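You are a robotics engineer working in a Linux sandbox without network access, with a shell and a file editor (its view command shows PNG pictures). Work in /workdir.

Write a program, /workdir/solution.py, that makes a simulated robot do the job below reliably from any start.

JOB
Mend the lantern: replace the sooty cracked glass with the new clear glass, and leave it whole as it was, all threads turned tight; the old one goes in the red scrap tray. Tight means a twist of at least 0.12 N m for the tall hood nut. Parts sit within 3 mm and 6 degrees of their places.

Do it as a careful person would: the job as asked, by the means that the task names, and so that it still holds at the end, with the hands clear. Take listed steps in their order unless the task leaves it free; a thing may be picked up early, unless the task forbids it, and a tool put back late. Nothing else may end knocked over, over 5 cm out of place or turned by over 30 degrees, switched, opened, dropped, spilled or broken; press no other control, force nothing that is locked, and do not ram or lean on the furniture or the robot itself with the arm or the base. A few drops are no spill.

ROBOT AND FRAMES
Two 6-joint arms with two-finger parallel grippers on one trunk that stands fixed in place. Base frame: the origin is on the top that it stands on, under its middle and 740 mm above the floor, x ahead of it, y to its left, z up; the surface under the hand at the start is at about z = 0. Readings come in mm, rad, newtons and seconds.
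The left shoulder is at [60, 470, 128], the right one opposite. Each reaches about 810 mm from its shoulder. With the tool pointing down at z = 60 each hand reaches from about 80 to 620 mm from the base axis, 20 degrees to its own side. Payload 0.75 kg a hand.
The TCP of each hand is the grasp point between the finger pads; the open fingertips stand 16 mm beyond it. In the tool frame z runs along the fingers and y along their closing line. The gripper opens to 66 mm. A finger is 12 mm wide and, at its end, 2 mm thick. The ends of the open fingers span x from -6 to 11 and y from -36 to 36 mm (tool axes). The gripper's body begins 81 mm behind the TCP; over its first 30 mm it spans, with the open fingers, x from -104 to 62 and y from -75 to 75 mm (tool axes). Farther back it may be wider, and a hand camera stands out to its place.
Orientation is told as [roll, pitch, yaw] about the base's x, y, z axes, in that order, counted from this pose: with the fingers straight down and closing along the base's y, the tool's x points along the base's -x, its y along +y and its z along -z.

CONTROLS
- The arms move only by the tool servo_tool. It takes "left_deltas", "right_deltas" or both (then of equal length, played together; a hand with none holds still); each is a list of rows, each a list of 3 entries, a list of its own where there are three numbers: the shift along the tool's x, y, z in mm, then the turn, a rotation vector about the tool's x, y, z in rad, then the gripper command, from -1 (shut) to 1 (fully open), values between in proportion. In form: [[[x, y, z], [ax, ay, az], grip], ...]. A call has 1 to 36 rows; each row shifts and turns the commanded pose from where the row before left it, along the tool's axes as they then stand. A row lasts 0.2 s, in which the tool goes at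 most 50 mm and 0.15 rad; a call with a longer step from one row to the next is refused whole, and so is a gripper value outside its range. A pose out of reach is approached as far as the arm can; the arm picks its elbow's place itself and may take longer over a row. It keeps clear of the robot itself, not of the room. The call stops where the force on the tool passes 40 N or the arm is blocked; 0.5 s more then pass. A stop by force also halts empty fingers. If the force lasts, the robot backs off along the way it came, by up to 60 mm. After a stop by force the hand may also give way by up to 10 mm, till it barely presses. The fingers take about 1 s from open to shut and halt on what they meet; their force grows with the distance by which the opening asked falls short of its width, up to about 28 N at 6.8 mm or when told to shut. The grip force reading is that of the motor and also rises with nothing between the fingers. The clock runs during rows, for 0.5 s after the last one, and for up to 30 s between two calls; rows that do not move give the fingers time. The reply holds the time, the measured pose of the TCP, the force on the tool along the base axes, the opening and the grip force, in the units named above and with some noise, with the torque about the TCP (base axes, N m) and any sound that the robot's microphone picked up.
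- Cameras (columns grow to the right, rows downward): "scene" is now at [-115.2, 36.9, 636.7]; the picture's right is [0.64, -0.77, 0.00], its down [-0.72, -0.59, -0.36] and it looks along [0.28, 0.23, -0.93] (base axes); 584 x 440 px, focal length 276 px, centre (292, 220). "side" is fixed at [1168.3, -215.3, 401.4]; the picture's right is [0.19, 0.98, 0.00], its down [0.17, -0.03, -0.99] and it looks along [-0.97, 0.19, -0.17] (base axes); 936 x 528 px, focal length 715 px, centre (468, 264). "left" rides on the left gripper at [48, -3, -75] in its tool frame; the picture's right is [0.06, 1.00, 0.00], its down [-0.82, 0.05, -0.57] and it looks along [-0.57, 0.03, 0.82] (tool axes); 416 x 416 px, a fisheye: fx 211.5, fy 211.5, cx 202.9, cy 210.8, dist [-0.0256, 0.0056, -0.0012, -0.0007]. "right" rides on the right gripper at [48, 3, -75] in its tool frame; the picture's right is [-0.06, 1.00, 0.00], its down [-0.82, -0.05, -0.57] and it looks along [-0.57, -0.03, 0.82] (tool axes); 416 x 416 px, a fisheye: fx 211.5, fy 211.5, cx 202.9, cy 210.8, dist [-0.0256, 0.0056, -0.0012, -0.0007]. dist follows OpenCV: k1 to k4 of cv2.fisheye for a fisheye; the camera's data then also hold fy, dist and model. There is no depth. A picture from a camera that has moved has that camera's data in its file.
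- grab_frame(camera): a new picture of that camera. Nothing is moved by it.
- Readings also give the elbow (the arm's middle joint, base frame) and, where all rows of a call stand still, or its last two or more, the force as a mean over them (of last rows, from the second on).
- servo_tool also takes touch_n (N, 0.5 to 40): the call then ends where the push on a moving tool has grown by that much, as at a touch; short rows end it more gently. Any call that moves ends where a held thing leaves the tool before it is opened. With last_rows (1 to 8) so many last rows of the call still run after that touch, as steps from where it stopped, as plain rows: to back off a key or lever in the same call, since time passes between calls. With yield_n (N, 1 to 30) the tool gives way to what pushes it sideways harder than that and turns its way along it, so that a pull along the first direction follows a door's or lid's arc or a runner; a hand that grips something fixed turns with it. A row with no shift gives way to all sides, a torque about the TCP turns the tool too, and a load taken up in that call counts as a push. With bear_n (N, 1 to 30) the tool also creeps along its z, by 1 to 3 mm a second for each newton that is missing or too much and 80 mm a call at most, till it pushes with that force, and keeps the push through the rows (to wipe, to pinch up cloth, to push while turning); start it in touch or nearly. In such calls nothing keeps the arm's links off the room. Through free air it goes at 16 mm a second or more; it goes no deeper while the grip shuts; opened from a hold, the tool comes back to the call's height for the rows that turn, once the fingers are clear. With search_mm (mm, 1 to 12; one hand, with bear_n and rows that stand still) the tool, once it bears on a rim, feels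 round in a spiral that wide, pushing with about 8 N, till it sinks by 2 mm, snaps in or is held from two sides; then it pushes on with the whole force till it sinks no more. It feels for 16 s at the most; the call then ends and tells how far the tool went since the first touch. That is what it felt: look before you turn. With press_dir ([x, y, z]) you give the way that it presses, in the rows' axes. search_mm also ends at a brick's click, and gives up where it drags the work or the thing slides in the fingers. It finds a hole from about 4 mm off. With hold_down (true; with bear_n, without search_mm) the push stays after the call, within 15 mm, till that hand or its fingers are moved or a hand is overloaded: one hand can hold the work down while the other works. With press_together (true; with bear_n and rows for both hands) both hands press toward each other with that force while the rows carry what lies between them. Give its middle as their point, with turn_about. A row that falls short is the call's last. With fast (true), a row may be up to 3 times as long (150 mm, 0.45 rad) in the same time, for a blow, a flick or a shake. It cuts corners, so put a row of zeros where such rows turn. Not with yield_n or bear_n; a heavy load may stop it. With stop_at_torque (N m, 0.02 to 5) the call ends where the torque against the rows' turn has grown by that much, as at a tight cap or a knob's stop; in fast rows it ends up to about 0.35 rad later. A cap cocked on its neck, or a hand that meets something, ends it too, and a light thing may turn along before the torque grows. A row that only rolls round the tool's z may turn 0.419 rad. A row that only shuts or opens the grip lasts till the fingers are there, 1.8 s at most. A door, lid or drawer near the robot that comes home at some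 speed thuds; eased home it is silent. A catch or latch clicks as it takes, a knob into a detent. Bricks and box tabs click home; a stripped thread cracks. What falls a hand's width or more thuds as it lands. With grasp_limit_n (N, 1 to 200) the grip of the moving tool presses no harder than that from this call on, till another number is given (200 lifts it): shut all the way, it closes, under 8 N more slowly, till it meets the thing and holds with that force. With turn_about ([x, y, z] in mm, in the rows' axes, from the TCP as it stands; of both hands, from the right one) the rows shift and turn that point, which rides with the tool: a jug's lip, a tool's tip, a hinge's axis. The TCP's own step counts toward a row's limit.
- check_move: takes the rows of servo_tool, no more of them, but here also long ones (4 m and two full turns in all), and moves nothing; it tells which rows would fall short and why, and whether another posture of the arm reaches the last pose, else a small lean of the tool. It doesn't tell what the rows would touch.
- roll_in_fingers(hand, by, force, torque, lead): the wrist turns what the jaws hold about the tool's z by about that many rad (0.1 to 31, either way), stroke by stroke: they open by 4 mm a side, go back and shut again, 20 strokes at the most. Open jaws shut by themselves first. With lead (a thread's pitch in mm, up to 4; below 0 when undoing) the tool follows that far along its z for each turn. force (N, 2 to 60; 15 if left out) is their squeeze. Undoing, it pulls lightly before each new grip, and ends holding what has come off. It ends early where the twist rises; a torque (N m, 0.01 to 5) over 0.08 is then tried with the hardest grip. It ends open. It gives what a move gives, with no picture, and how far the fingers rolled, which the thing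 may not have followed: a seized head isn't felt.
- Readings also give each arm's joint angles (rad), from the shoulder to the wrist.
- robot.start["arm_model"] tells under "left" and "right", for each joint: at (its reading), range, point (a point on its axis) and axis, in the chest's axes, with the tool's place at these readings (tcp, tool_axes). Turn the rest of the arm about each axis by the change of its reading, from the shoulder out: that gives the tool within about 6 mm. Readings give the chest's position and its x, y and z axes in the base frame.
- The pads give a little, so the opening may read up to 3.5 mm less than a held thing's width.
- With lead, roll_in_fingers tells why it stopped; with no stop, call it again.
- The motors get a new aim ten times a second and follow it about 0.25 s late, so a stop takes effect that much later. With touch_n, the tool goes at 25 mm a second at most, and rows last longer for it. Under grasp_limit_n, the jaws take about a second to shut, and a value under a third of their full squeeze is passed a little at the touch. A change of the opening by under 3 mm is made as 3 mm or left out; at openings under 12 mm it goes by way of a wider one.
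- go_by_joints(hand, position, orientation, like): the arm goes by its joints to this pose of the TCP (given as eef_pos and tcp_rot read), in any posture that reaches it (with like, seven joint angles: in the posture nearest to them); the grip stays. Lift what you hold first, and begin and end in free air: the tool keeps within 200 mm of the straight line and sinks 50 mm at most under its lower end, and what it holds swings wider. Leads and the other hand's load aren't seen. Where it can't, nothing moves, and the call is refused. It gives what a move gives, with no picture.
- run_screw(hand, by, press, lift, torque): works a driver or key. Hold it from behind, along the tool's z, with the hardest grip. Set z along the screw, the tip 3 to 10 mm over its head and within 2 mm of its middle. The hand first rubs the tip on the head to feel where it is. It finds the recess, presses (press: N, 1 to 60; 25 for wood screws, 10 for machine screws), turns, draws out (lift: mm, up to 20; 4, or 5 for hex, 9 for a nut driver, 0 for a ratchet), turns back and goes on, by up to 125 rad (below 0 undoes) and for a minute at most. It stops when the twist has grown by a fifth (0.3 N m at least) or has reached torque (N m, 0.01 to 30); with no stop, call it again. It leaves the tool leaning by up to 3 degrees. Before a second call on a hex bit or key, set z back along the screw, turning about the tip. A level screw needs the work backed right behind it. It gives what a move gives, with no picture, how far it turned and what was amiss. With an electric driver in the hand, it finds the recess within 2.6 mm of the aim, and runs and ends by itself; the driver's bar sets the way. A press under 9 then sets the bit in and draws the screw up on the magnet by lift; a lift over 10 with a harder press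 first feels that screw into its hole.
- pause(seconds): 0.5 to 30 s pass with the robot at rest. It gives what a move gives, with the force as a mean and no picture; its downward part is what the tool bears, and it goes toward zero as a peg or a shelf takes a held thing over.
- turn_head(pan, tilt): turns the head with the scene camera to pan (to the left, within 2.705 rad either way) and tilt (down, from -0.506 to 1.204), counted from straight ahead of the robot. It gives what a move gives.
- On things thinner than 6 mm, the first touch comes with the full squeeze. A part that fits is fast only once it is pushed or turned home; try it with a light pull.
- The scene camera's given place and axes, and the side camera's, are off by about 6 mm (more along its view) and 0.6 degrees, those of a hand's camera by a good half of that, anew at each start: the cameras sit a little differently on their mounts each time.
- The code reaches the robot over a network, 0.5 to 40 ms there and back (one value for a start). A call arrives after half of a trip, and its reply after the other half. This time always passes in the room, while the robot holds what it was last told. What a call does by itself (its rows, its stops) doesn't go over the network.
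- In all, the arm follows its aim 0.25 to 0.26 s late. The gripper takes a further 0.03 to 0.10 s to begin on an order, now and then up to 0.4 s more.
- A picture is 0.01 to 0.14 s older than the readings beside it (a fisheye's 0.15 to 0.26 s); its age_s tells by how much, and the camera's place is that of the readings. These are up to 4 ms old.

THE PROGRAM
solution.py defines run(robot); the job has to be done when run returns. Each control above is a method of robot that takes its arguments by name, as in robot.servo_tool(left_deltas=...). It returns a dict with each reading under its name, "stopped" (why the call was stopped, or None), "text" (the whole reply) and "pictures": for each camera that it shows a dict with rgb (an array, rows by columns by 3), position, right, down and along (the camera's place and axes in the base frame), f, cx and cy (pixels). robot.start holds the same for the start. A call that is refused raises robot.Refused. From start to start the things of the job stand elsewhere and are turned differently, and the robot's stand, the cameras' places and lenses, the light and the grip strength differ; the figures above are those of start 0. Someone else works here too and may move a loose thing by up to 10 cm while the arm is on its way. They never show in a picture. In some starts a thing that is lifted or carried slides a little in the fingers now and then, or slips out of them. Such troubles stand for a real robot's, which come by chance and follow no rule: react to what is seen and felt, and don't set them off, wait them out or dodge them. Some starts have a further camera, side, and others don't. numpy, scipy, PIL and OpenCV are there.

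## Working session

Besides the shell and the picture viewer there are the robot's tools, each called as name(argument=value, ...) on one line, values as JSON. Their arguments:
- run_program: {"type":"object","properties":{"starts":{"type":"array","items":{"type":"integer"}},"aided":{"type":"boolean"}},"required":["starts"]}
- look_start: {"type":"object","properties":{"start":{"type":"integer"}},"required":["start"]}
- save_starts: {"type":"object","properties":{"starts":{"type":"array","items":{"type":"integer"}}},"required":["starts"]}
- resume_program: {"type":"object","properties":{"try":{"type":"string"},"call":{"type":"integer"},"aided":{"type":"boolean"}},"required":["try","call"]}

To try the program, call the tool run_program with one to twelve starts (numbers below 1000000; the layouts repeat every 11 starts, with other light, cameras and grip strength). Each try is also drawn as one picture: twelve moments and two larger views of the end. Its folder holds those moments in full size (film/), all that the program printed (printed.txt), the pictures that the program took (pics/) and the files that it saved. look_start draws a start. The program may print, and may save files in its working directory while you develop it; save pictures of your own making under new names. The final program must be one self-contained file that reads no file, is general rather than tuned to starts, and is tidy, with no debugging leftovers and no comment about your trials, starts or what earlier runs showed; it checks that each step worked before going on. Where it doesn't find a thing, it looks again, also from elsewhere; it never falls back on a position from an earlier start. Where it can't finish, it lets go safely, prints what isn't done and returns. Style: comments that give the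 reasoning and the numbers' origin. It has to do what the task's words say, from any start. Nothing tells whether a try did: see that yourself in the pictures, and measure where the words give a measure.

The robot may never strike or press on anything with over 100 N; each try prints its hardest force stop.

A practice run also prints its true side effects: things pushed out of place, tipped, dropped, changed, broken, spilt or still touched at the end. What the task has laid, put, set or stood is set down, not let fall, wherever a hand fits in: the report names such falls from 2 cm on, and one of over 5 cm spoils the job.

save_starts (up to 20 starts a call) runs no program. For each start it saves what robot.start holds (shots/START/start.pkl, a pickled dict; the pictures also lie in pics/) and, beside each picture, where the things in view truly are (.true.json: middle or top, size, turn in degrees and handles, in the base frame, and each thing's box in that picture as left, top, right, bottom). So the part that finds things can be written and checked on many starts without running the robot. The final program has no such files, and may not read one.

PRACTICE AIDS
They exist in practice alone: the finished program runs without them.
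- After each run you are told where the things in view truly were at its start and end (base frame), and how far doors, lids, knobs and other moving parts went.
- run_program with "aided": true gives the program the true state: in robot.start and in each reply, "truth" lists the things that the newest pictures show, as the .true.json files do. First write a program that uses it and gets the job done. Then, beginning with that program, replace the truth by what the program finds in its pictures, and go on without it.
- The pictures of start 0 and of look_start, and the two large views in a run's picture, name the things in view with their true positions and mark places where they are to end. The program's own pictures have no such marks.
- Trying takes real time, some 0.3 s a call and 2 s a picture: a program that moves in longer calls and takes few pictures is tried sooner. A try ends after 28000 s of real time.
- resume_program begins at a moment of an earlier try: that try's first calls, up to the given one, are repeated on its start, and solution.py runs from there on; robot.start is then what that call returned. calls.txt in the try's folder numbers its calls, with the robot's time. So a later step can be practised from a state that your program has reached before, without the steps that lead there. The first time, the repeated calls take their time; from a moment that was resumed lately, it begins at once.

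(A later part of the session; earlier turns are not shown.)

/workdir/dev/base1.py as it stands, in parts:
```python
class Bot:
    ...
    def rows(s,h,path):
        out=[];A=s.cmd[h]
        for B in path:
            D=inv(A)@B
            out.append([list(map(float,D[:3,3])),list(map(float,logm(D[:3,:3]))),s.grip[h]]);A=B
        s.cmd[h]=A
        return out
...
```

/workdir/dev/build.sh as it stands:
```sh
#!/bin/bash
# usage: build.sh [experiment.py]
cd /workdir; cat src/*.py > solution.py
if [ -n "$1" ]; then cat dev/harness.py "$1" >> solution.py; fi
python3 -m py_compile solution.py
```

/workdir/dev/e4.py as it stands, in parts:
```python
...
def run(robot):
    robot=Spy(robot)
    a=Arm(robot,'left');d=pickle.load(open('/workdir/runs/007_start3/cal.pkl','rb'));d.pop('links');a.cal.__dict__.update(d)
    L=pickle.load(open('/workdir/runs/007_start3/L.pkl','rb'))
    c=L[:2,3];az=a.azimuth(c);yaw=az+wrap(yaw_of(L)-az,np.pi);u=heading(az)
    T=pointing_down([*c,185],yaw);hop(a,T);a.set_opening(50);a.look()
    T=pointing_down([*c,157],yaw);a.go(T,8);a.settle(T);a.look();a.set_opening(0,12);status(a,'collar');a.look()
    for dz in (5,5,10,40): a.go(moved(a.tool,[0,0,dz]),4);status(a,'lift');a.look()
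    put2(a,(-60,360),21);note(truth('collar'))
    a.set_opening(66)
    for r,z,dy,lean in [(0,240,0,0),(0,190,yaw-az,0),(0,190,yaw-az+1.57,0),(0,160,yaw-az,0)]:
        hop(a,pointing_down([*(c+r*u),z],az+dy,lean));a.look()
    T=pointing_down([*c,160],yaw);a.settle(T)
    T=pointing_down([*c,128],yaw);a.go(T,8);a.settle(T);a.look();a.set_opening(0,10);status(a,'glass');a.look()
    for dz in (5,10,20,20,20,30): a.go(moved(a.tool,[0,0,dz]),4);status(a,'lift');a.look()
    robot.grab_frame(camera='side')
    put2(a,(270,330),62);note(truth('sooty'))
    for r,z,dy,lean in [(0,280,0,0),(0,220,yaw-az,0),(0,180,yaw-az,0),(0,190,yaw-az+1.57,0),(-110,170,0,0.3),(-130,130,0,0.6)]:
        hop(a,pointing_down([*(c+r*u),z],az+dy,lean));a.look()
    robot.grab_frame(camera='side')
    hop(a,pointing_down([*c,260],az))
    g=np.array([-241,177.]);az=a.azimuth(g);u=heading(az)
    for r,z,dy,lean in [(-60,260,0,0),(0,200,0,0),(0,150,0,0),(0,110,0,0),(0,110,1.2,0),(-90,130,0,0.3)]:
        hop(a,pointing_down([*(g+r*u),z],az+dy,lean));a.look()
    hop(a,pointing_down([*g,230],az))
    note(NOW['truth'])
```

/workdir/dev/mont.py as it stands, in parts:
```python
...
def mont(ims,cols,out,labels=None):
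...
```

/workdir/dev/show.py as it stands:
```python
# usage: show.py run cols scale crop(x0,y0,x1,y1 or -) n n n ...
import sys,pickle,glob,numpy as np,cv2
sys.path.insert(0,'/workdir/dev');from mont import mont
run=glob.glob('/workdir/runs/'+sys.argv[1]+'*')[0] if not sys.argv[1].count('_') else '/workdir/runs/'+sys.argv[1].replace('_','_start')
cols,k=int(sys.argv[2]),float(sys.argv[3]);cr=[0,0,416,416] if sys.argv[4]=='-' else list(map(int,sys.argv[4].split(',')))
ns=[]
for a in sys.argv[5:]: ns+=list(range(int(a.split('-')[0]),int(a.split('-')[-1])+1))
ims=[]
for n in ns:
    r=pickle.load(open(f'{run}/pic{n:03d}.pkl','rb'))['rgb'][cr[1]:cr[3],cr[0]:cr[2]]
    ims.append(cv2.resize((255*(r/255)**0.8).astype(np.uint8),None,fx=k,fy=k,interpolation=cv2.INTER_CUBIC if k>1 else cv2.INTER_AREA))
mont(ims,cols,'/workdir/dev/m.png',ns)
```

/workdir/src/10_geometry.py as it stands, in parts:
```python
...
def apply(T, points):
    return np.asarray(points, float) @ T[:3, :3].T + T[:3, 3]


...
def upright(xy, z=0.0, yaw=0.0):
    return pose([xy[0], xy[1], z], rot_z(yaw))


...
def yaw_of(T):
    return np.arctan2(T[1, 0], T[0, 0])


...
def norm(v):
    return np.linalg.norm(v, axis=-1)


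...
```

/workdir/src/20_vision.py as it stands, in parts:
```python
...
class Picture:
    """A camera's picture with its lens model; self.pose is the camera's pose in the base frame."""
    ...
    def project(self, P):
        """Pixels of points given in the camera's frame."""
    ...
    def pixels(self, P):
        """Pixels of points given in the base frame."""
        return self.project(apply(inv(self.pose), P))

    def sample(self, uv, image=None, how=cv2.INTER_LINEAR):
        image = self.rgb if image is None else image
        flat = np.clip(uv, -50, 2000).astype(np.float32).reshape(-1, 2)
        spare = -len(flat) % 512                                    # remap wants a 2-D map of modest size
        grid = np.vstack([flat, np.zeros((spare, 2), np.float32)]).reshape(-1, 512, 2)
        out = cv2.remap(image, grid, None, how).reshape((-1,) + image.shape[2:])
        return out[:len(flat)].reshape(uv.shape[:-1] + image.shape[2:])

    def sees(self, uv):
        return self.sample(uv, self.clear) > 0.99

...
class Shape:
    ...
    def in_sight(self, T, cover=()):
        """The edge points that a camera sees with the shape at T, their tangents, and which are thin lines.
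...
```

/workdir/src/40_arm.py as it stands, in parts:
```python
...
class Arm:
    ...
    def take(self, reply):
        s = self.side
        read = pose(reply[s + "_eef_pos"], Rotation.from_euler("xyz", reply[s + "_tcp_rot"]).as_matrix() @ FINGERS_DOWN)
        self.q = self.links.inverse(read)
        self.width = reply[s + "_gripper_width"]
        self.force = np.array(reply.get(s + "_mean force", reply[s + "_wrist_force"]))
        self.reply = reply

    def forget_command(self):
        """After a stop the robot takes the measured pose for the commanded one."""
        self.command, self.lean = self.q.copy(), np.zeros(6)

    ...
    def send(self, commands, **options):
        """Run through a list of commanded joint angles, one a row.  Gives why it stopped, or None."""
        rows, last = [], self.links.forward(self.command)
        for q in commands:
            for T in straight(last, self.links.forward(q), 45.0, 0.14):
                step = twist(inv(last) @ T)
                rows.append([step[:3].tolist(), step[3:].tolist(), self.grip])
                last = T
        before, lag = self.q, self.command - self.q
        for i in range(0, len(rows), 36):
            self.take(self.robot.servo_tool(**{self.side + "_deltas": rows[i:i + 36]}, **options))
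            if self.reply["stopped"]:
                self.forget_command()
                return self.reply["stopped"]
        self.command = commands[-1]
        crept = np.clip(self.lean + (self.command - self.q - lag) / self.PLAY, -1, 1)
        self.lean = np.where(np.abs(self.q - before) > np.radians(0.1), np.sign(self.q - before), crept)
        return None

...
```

View /workdir/dev/m.png

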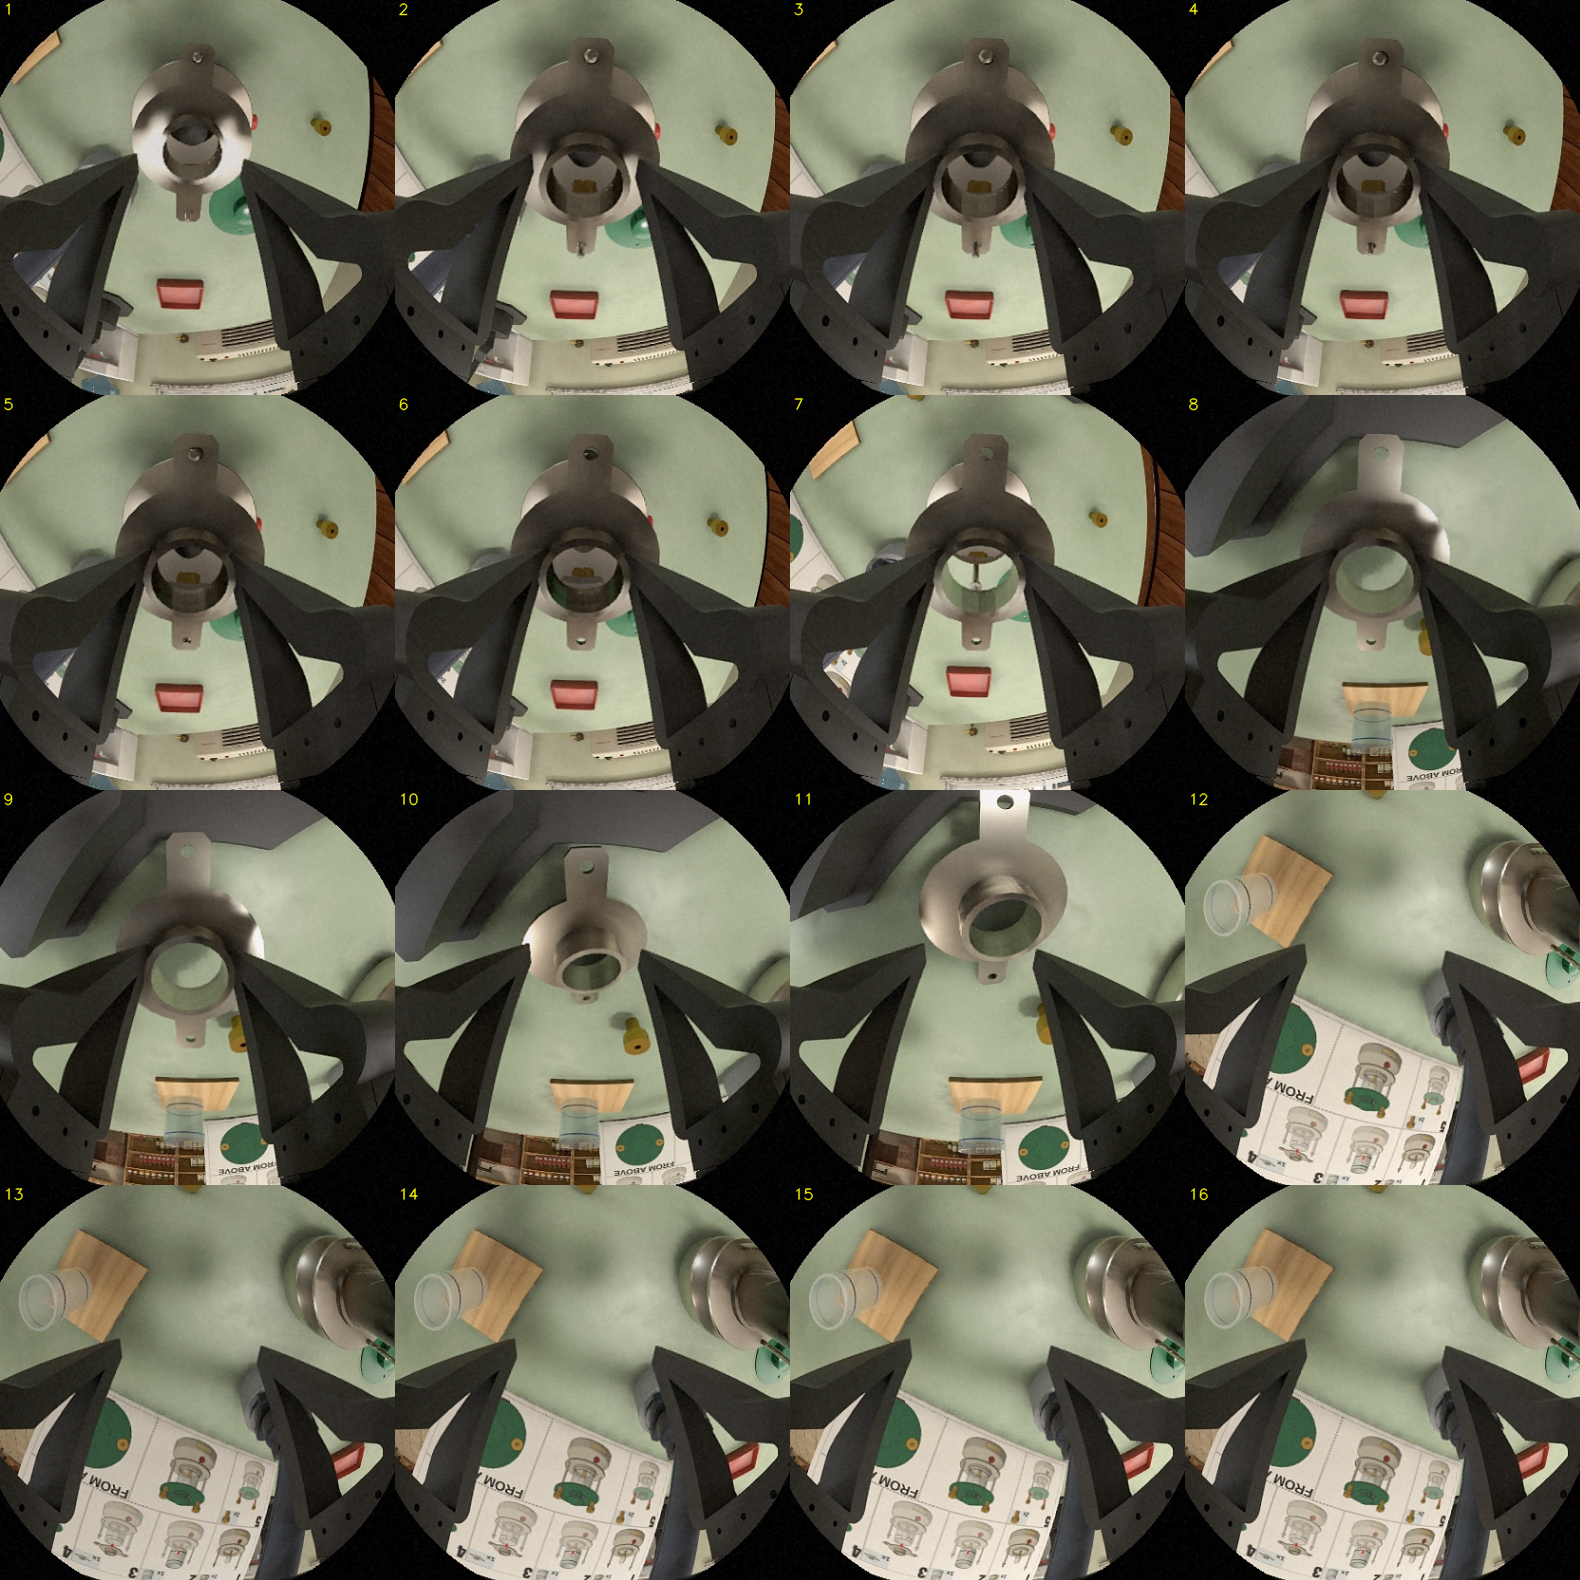

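```bash
cd /workdir; python3 - <<'E'
s=open('src/40_arm.py').read()
s=s.replace('''            self.take(self.robot.servo_tool(**{self.side + "_deltas": rows[i:i + 36]}, **options))
            if self.reply["stopped"]:
                self.forget_command()
                return self.reply["stopped"]
        self.command = commands[-1]''','''            self.take(self.robot.servo_tool(**{self.side + "_deltas": rows[i:i + 36]}, **options))
            if self.reply["stopped"] or "out of reach" in self.reply["text"]:
                self.forget_command()
                return self.reply["stopped"] or "out of reach"
        self.command = commands[-1]''')
open('src/40_arm.py','w').write(s)
s=open('dev/e4.py').read()
s=s.replace('(-60,360),21','(300,340),21').replace('(270,330),62','(340,150),62')
open('dev/e4.py','w').write(s)
E
dev/build.sh dev/e4.py
```

```text
(no output)
```

resume_program(try="007_start3", call=357, aided=true)

```text
start 3: the program ran to its end; ended at 596 s after 160 calls; force stops 0; side effects: none; picture: runs/009_start3/film.png
truly, at the start (base frame, mm): lantern tank middle [68.0, 150.0, 75.0], turned 117.0 degrees; new clear glass middle [-241.0, 177.0, 43.0], turned 59.0 degrees; green hood middle [66.0, 149.0, 154.0], turned 117.0 degrees; tall hood nut middle [90.0, 103.0, 157.0], turned 117.0 degrees; tall hood nut middle [42.0, 195.0, 157.0], turned 117.0 degrees; sooty cracked glass middle [66.0, 149.0, 101.0], turned 117.0 degrees; scrap top [239.0, -240.0, 4.0], turned 116.0 degrees; red scrap tray middle [239.0, -240.0, 13.0], turned 116.0 degrees
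truly, at the end (base frame, mm): lantern tank middle [69.0, 152.0, 75.0], turned 115.0 degrees; new clear glass middle [-241.0, 177.0, 43.0], turned 59.0 degrees; chimney collar middle [294.0, 339.0, 10.0], turned 152.0 degrees; green hood middle [218.0, 59.0, 15.0], turned 112.0 degrees; tall hood nut middle [-85.0, 267.0, 15.0], turned -117.0 degrees; tall hood nut middle [224.0, 230.0, 15.0], turned -78.0 degrees; sooty cracked glass middle [336.0, 151.0, 35.0], turned 133.0 degrees; scrap top [239.0, -240.0, 4.0], turned 116.0 degrees; spare glass board middle [-220.0, 176.0, 4.0], turned 135.0 degrees; lantern leaflet middle [-187.0, -132.0, 133.0], turned 142.0 degrees; red scrap tray middle [239.0, -240.0, 13.0], turned 116.0 degrees
```

```bash
cd /workdir; cat runs/009_start3/log.txt | cut -c1-150 | grep -v cmd | head -50; grep cmd runs/009_start3/log.txt | awk '{printf "%s ",$5}'; python3 dev/show.py 009 4 0.95 - 12-27
```

```text
[12 433s p2] collar p [ 71.97 153.22 157.46] tilt [ 0.02 -0.57] roll 0.42 F [ 0.35 -4.77  0.17] T [-0.07 -0.1   0.01] w 37.40 9.90
[14 435s p3] lift p [ 71.41 153.93 159.41] tilt [-0.13 -0.26] roll 0.42 F [ 0.  -1.9 -5.3] T [-0.24 -0.06 -0.03] w 37.40 9.80
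[16 437s p4] lift p [ 71.64 153.91 164.21] tilt [-0.05 -0.16] roll 0.42 F [-0.3 -0.8 -5.7] T [-0.22 -0.05  0.01] w 37.40 9.60
[18 440s p5] lift p [ 71.49 153.68 174.  ] tilt [-0.08 -0.05] roll 0.42 F [-0.5 -0.8 -5.1] T [-0.25 -0.01 -0.01] w 37.40 10.40
[20 444s p6] lift p [ 71.64 154.78 214.04] tilt [-0.1  -0.22] roll 0.43 F [ 0.5 -1.3 -5.6] T [-0.24  0.06  0.  ] w 37.40 9.80
[24 452s p7] above p [299.2  339.51  35.04] tilt [-0.12  0.04] roll 0.05 F [ 5.2 -3.3 -0.9] T [0.06 0.2  0.03] w 37.40 9.80
[26 454s p8] down p [299.67 339.99  32.73] tilt [-0.18  0.06] roll 0.04 F [-1.6  0.6  2.3] T [0.02 0.01 0.02] w 37.40 9.90
[27 455s p8] down p [299.85 339.66  31.32] tilt [-0.19  0.05] roll 0.04 F [0.9 0.3 3.1] T [ 0.13  0.23 -0.02] w 37.40 10.20
[28 456s p8] down p [300.43 339.53  30.02] tilt [-0.14  0.01] roll 0.04 F [0.8 0.4 3.3] T [0.05 0.2  0.  ] w 37.40 10.10
[29 457s p8] down p [300.21 339.61  28.52] tilt [-0.14  0.01] roll 0.04 F [ 1.2 -1.   3.2] T [0.11 0.21 0.03] w 37.40 9.90
[30 458s p8] down p [300.19 339.66  26.72] tilt [-0.07  0.02] roll 0.04 F [ 0.4 -0.9  3.2] T [0.12 0.21 0.  ] w 37.40 9.60
[31 458s p8] down p [300.16 339.93  24.42] tilt [-0.08  0.01] roll 0.04 F [ 1.3 -0.9  2.1] T [0.14 0.16 0.  ] w 37.40 9.90
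[32 459s p8] down p [300.25 340.11  22.81] tilt [-0.09  0.01] roll 0.04 F [ 0.2 -0.9  2.8] T [ 0.12  0.2  -0.02] w 37.40 9.80
[33 460s p8] down p [300.53 339.99  21.5 ] tilt [-0.09  0.  ] roll 0.04 F [0.3 0.  5.5] T [ 0.06  0.27 -0.04] w 37.40 10.40
[34 461s p8] down p [300.78 339.42  19.52] tilt [ 0.06 -0.09] roll 0.04 F [0.6 0.9 9.5] T [0.14 0.23 0.  ] w 37.40 9.90
[37 464s p10] open p [300.89 340.25  18.58] tilt [-0.15  0.01] roll 0.04 F [ 0.68 -0.03  7.03] T [-0.05  0.18 -0.06] w 51.40 0.10
[40 470s p11] [([294.0, 339.0, 10.0], 152.0, 0, [0.0, 19.0])]
[59 500s p16] glass p [ 72.01 153.15 127.61] tilt [ 0.29 -0.15] roll 0.43 F [ 0.12  1.03 -0.22] T [ 0.1  -0.11  0.  ] w 57.80 9.00
[61 502s p17] lift p [ 71.78 154.26 129.46] tilt [0.22 0.26] roll 0.43 F [ 0.1 -0.3 -6.2] T [-0.26 -0.07  0.03] w 57.80 9.70
[63 504s p18] lift p [ 71.78 154.94 138.96] tilt [0.2  0.37] roll 0.43 F [-0.2 -1.3 -6.1] T [-0.24 -0.03 -0.03] w 57.80 9.80
[65 507s p19] lift p [ 71.93 154.3  159.67] tilt [0.09 0.3 ] roll 0.43 F [-0.9 -1.6 -7. ] T [-0.22 -0.05  0.02] w 57.80 9.20
[67 510s p20] lift p [ 71.41 154.34 178.89] tilt [0.16 0.31] roll 0.43 F [ 0.1  0.  -5.9] T [-0.22 -0.03  0.03] w 57.80 9.70
[69 513s p21] lift p [ 71.67 153.88 199.01] tilt [0.19 0.31] roll 0.43 F [ 0.1 -0.2 -5.6] T [-0.25  0.01  0.02] w 57.80 9.10
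[71 516s p22] lift p [ 71.2  154.6  228.62] tilt [0.2  0.32] roll 0.43 F [ 0.7 -0.7 -5.6] T [-0.22  0.03  0.01] w 57.80 9.60
[76 524s p23] above p [339.59 150.22  75.71] tilt [-0.15  0.15] roll 0.06 F [ 4.9 -5.4 -1.3] T [0.19 0.15 0.01] w 57.80 9.60
[78 525s p24] down p [340.19 150.82  74.53] tilt [-0.07  0.08] roll 0.05 F [-2.6  2.3 -0.3] T [-0.13 -0.19  0.01] w 57.80 9.00
[79 526s p24] down p [339.79 151.03  72.9 ] tilt [-0.2  0.2] roll 0.05 F [-1.7  1.3  2.4] T [0.19 0.09 0.  ] w 57.80 9.30
[80 527s p24] down p [340.26 150.42  71.6 ] tilt [-0.2   0.19] roll 0.06 F [0.8 0.3 2.5] T [0.22 0.11 0.  ] w 57.80 9.20
[81 528s p24] down p [340.63 150.    69.81] tilt [-0.12  0.11] roll 0.05 F [ 1.  -2.2  3.3] T [ 0.2   0.15 -0.01] w 57.80 9.00
[82 529s p24] down p [340.12 150.4   68.21] tilt [-0.13  0.1 ] roll 0.05 F [ 0.3 -1.3  2.4] T [ 0.16  0.15 -0.02] w 57.80 9.30
[83 530s p24] down p [340.31 150.5   66.  ] tilt [-0.13  0.1 ] roll 0.05 F [ 0.  -1.1  2.4] T [ 0.24  0.12 -0.03] w 57.80 9.50
[84 531s p24] down p [340.59 150.21  64.27] tilt [-0.25  0.06] roll 0.05 F [ 0.7 -1.1  2.8] T [ 0.26  0.11 -0.04] w 57.80 9.50
[85 532s p24] down p [340.56 150.08  61.78] tilt [-0.18  0.14] roll 0.05 F [ 1.2 -1.   3.1] T [ 0.21  0.13 -0.01] w 57.80 9.20
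[86 533s p24] down p [340.64 149.88  61.08] tilt [-0.18  0.06] roll 0.05 F [ 0.2 -0.5  6.2] T [ 0.18 -0.04 -0.04] w 57.80 9.50
[87 534s p24] down p [340.44 149.78  60.68] tilt [-0.18 -0.02] roll 0.05 F [ 1.8 -1.2  9.8] T [ 0.22  0.09 -0.02] w 57.80 9.40
[90 537s p26] open p [340.41 150.15  58.33] tilt [ 0.05 -0.11] roll 0.05 F [ 1.35 -1.13  3.2 ] T [ 0.1   0.18 -0.01] w 65.80 0.00
[93 542s p27] [([336.0, 151.0, 35.0], 133.0, 0, [0.0, 70.0])]
[119 596s p39] [{'name': 'lantern tank', 'centre': [69.0, 152.0, 75.0], 'size': [126.0, 129.0, 149.0], 'yaw': 115.0, 'tilt': 0, 'foot_top_z': [0.0, 14
-0.81 -1.39 -2.06 -2.54 -2.71 -2.38 -2.76 -3.43 -3.41 -2.51 -2.90 -3.58 -3.76 -4.14 -3.92 -4.20 -3.68 -4.95 -6.53 
```

View /workdir/dev/m.png

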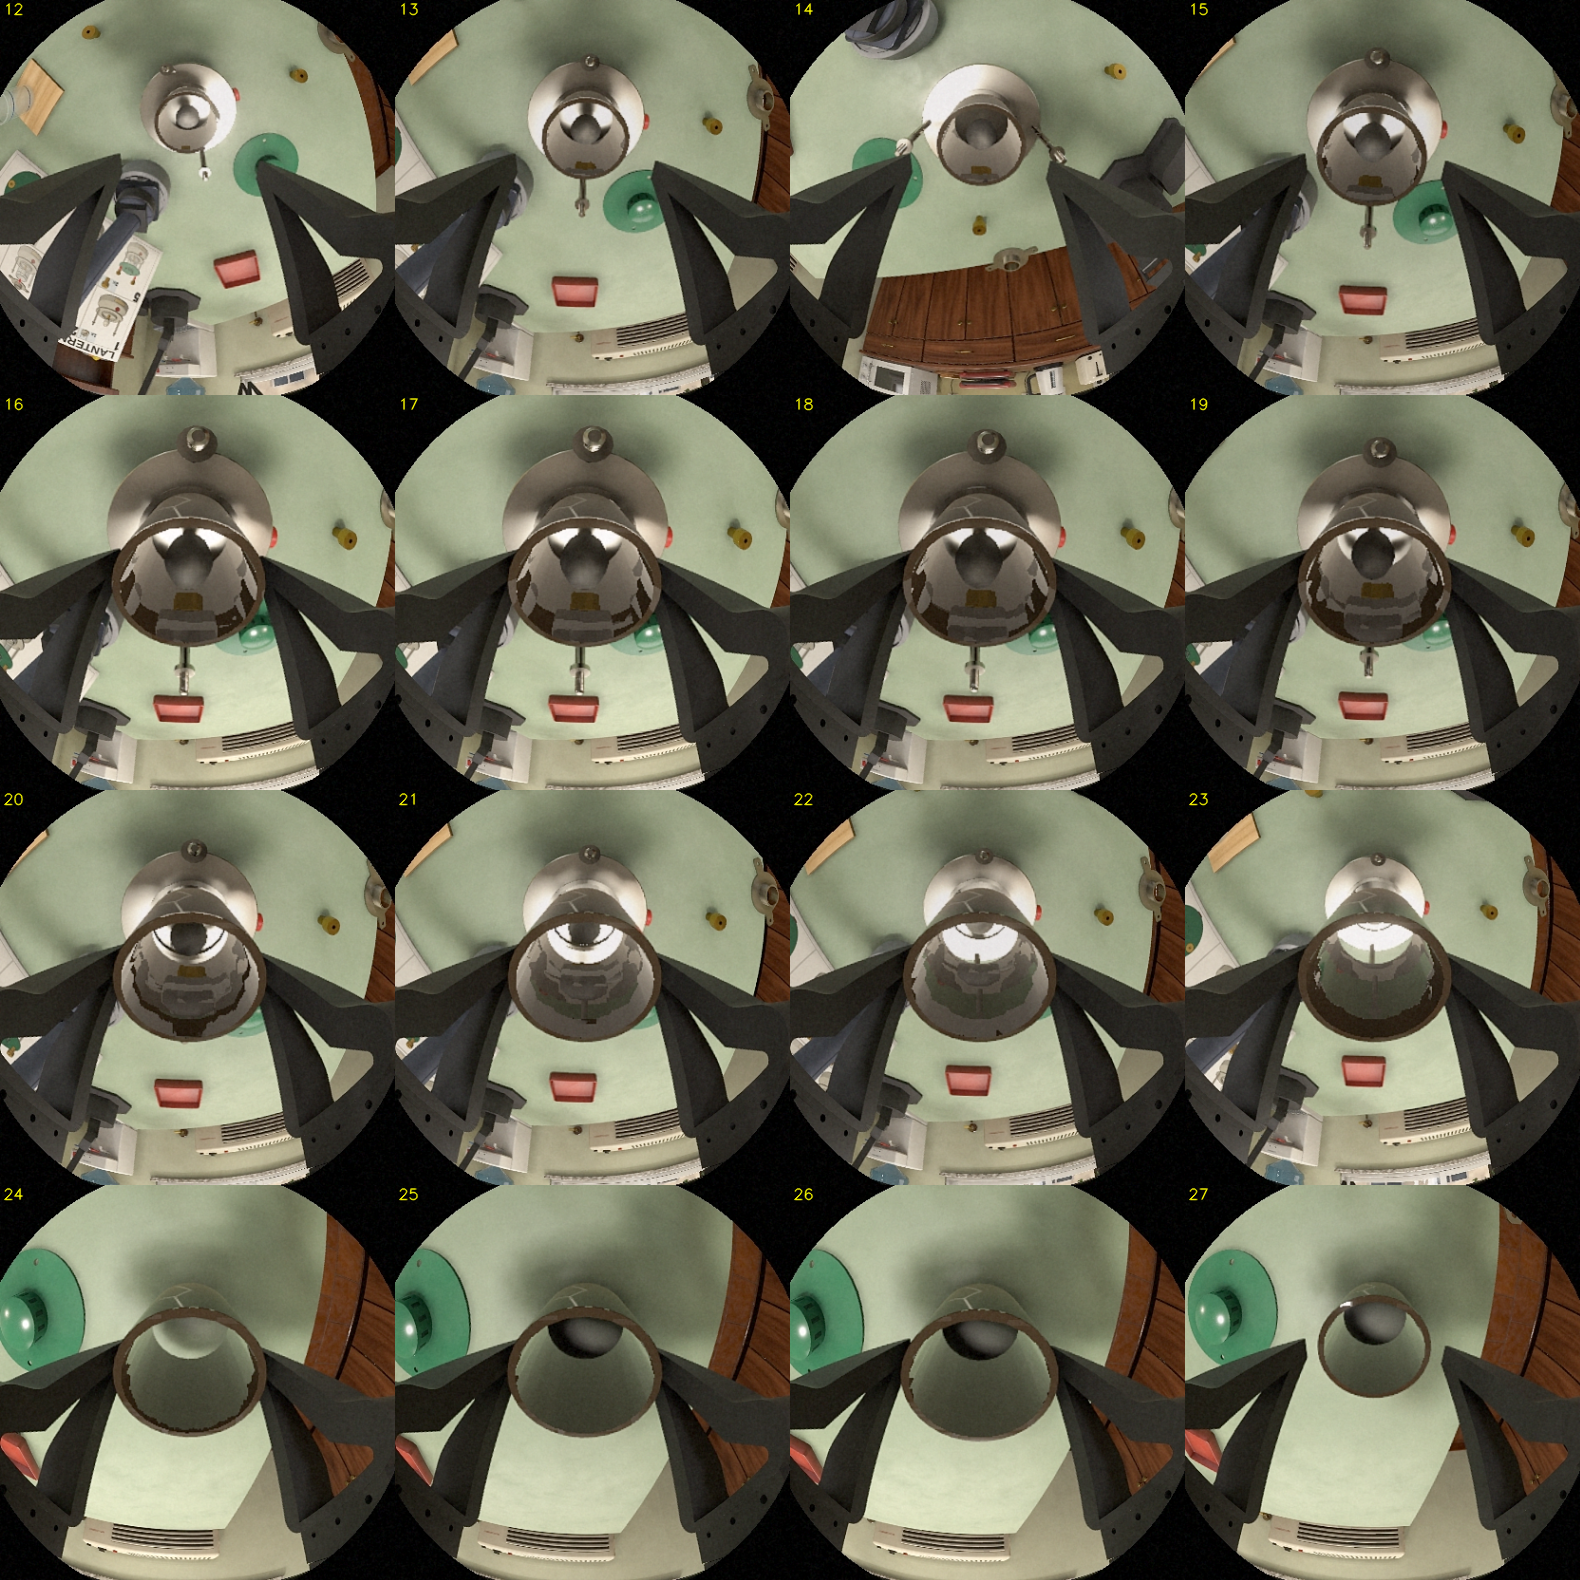

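```bash
cd /workdir; python3 dev/show.py 009 3 2.2 85,30,325,290 28-39
```

```text
(no output)
```

View /workdir/dev/m.png

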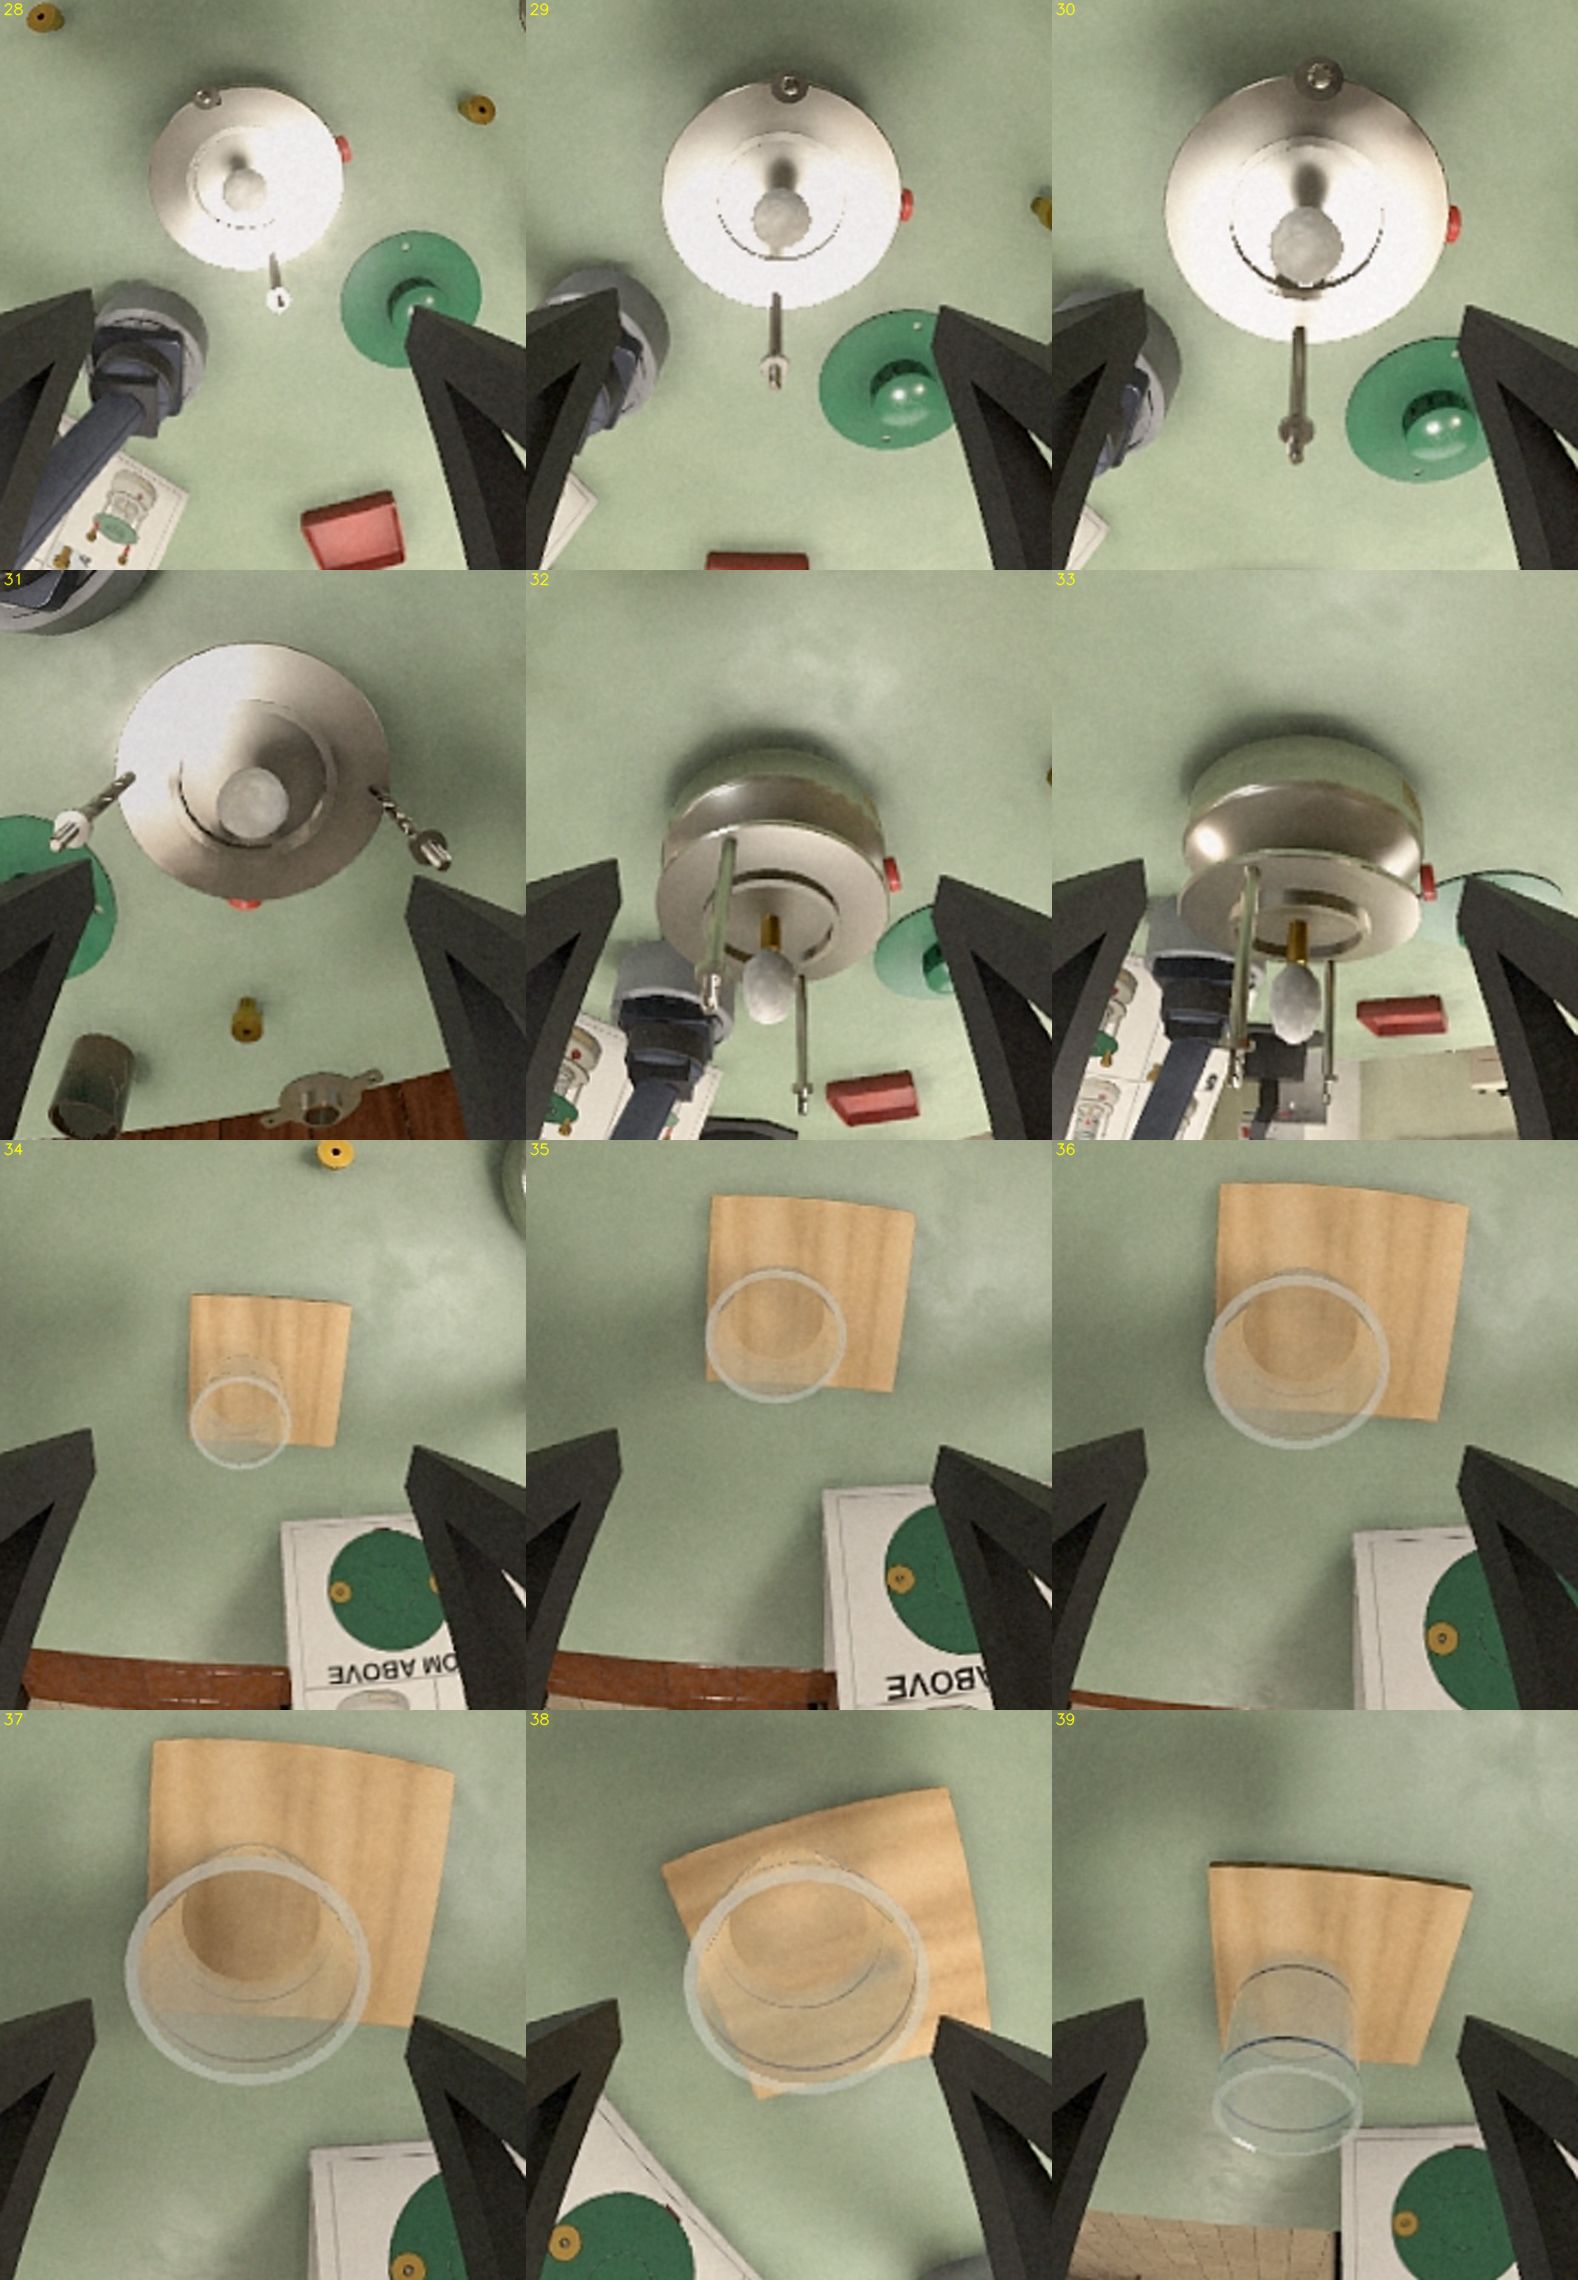

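```bash
cd /workdir; cat > dev/lib.py <<'E'
import sys,glob,pickle,numpy as np,cv2
sys.path.insert(0,'/workdir/dev')
exec(''.join(open(f).read() for f in sorted(glob.glob('/workdir/src/*.py'))))
from mont import mont,plot
from PIL import Image
np.set_printoptions(precision=2,suppress=True,linewidth=200)
def rundir(run): return glob.glob('/workdir/runs/'+run+'*')[0] if '_' not in run else '/workdir/runs/'+run.replace('_','_start')
def load(run,n):
    d=pickle.load(open(f'{rundir(run)}/pic{n:03d}.pkl','rb'));T=d['pose']
    if d['side']=='scene': p=Picture(dict(rgb=d['rgb'],right=T[:3,0],down=T[:3,1],along=T[:3,2],position=T[:3,3],f=d['f'],cx=292,cy=220))
    else: p=Picture(dict(rgb=d['rgb'],right=T[:3,0],down=T[:3,1],along=T[:3,2],position=T[:3,3],f=211.5,cx=202.9,cy=210.8,dist=[-0.0256,0.0056,-0.0012,-0.0007]))
    p.clear=np.unpackbits(d['clear'])[:p.clear.size].reshape(p.clear.shape).astype(np.float32);p.d=d
    return p
def tr(p,name): return [t for t in p.d['truth'] or [] if name in t['name']]
def draw(p,items,k=3,crop=None,gam=0.8):
    """items: (shape, pose in camera frame, colour)"""
    im=cv2.resize((255*(p.rgb/255)**gam).astype(np.uint8),None,fx=k,fy=k,interpolation=cv2.INTER_CUBIC);al=[]
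    for sh,T,c in items:
        P=sh.in_sight(T)[0] if isinstance(sh,Shape) else sh
        uv=p.project(apply(T,P));al.append(uv)
        for u in uv[p.sees(uv)]: cv2.circle(im,tuple(np.round(((u+.5)*k-.5)*16).astype(int)),14,c,-1,cv2.LINE_AA,4)
    if crop is None: return im
    if np.isscalar(crop):
        al=np.vstack(al);m=(al.min(0)+al.max(0))/2;m=np.clip(m,crop/2,np.array(p.rgb.shape[1::-1])-crop/2).astype(int);crop=[m[0]-crop//2,m[1]-crop//2,m[0]+crop//2,m[1]+crop//2]
    return im[int(crop[1]*k):int(crop[3]*k),int(crop[0]*k):int(crop[2]*k)]
def profile(pics,poses,rs,zs,at=(0,0)):
    a=np.linspace(0,2*np.pi,120,endpoint=False);R,Z=np.meshgrid(rs,zs)
    P=np.stack([at[0]+R[...,None]*np.cos(a),at[1]+R[...,None]*np.sin(a),Z[...,None]+0*a],-1);t=np.stack([-np.sin(a),np.cos(a),0*a],-1);tot=0
    for p,T in zip(pics,poses):
        uv=p.pixels(apply(T,P));al=p.pixels(apply(T,P+.1*t))-uv;al/=norm(al)[...,None]
        s=cv2.GaussianBlur(p.rgb,(0,0),.6);du,dv=(p.sample(uv,cv2.Sobel(s,cv2.CV_32F,*d,scale=1/8)) for d in((1,0),(0,1)))
        g=norm(du*al[...,1:]-dv*al[...,:1])-norm(du*al[...,:1]+dv*al[...,1:]);tot=tot+(p.sees(uv)*g/(np.abs(g)+10)).mean(-1)
    return tot/len(pics)
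def peaks(m,rs,zs,n=10):
    from scipy.ndimage import maximum_filter
    i,j=np.nonzero(m==maximum_filter(m,(13,7)));o=np.argsort(-m[i,j])[:n]
    return [(round(float(rs[j[k]]),2),round(float(zs[i[k]]),2),round(float(m[i[k],j[k]]),2)) for k in o]
E
cat > dev/t1.py <<'E'
from lib import *
L=pickle.load(open('/workdir/runs/007_start3/L.pkl','rb'));F=upright(L[:2,3],0,yaw_of(L))
ps=[load('009',n) for n in range(28,34)]
print(peaks(profile(ps,[F]*6,np.arange(20,68,.25),np.arange(50,85,.25)),np.arange(20,68,.25),np.arange(50,85,.25)))
for s in (-1,1): print(peaks(profile(ps,[F]*6,np.arange(1,9,.2),np.arange(125,155,.25),(52*s,0)),np.arange(1,9,.2),np.arange(125,155,.25),4))
ps=[load('007',n) for n in range(49,54)]
rs,zs=np.arange(10,45,.25),np.arange(128,162,.25);print('collar',peaks(profile(ps,[F]*6,rs,zs),rs,zs))
ps=[load('009',n) for n in range(12,16)]
rs,zs=np.arange(20,35,.25),np.arange(125,145,.25);print('old',peaks(profile(ps,[F]*6,rs,zs),rs,zs,4))
# plan views
ims=[]
for run,n,z in [('007',50,139),('007',51,139),('009',3,139.5),('009',30,66),('009',31,72),('009',30,136)]:
    p=load(run,n);g=np.arange(-66,66,.25);xy=np.dstack(np.meshgrid(g,g));im=(255*(p.sample(p.pixels(apply(F,np.dstack([xy,0*xy[...,0]+z]))),how=cv2.INTER_CUBIC).clip(0,255)/255)**.7).astype(np.uint8)
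    for t in range(-60,61,10):
        for u in range(-60,61,10): cv2.circle(im,((t+66)*4,(u+66)*4),1,(255,0,0),-1)
    ims.append(im)
mont(ims,3,'/workdir/dev/m.png')
E
cd dev; python3 t1.py
```

```text
[(58.25, 64.25, 0.56), (33.0, 62.5, 0.37), (31.0, 70.0, 0.35), (29.0, 65.75, 0.32), (30.25, 61.75, 0.31), (28.0, 69.75, 0.29), (50.0, 83.75, 0.18), (25.0, 84.5, 0.17), (51.0, 54.25, 0.1), (23.0, 65.25, 0.1)]
[(5.6, 135.25, 0.35), (1.2, 148.5, 0.19), (1.6, 141.5, 0.13), (1.0, 133.25, 0.1)]
[(5.8, 135.0, 0.26), (3.2, 148.25, 0.24), (1.4, 149.0, 0.23), (3.2, 150.75, 0.21)]
collar [(15.75, 154.75, 0.6), (37.5, 137.25, 0.35), (19.0, 154.25, 0.35), (15.5, 137.0, 0.33), (15.0, 159.5, 0.33), (14.0, 159.25, 0.32), (15.5, 134.25, 0.32), (18.0, 130.75, 0.29), (18.75, 137.75, 0.24), (23.25, 160.25, 0.23)]
old [(29.0, 135.5, 0.73), (26.0, 135.75, 0.61), (26.25, 139.5, 0.58), (28.5, 130.5, 0.49)]
```

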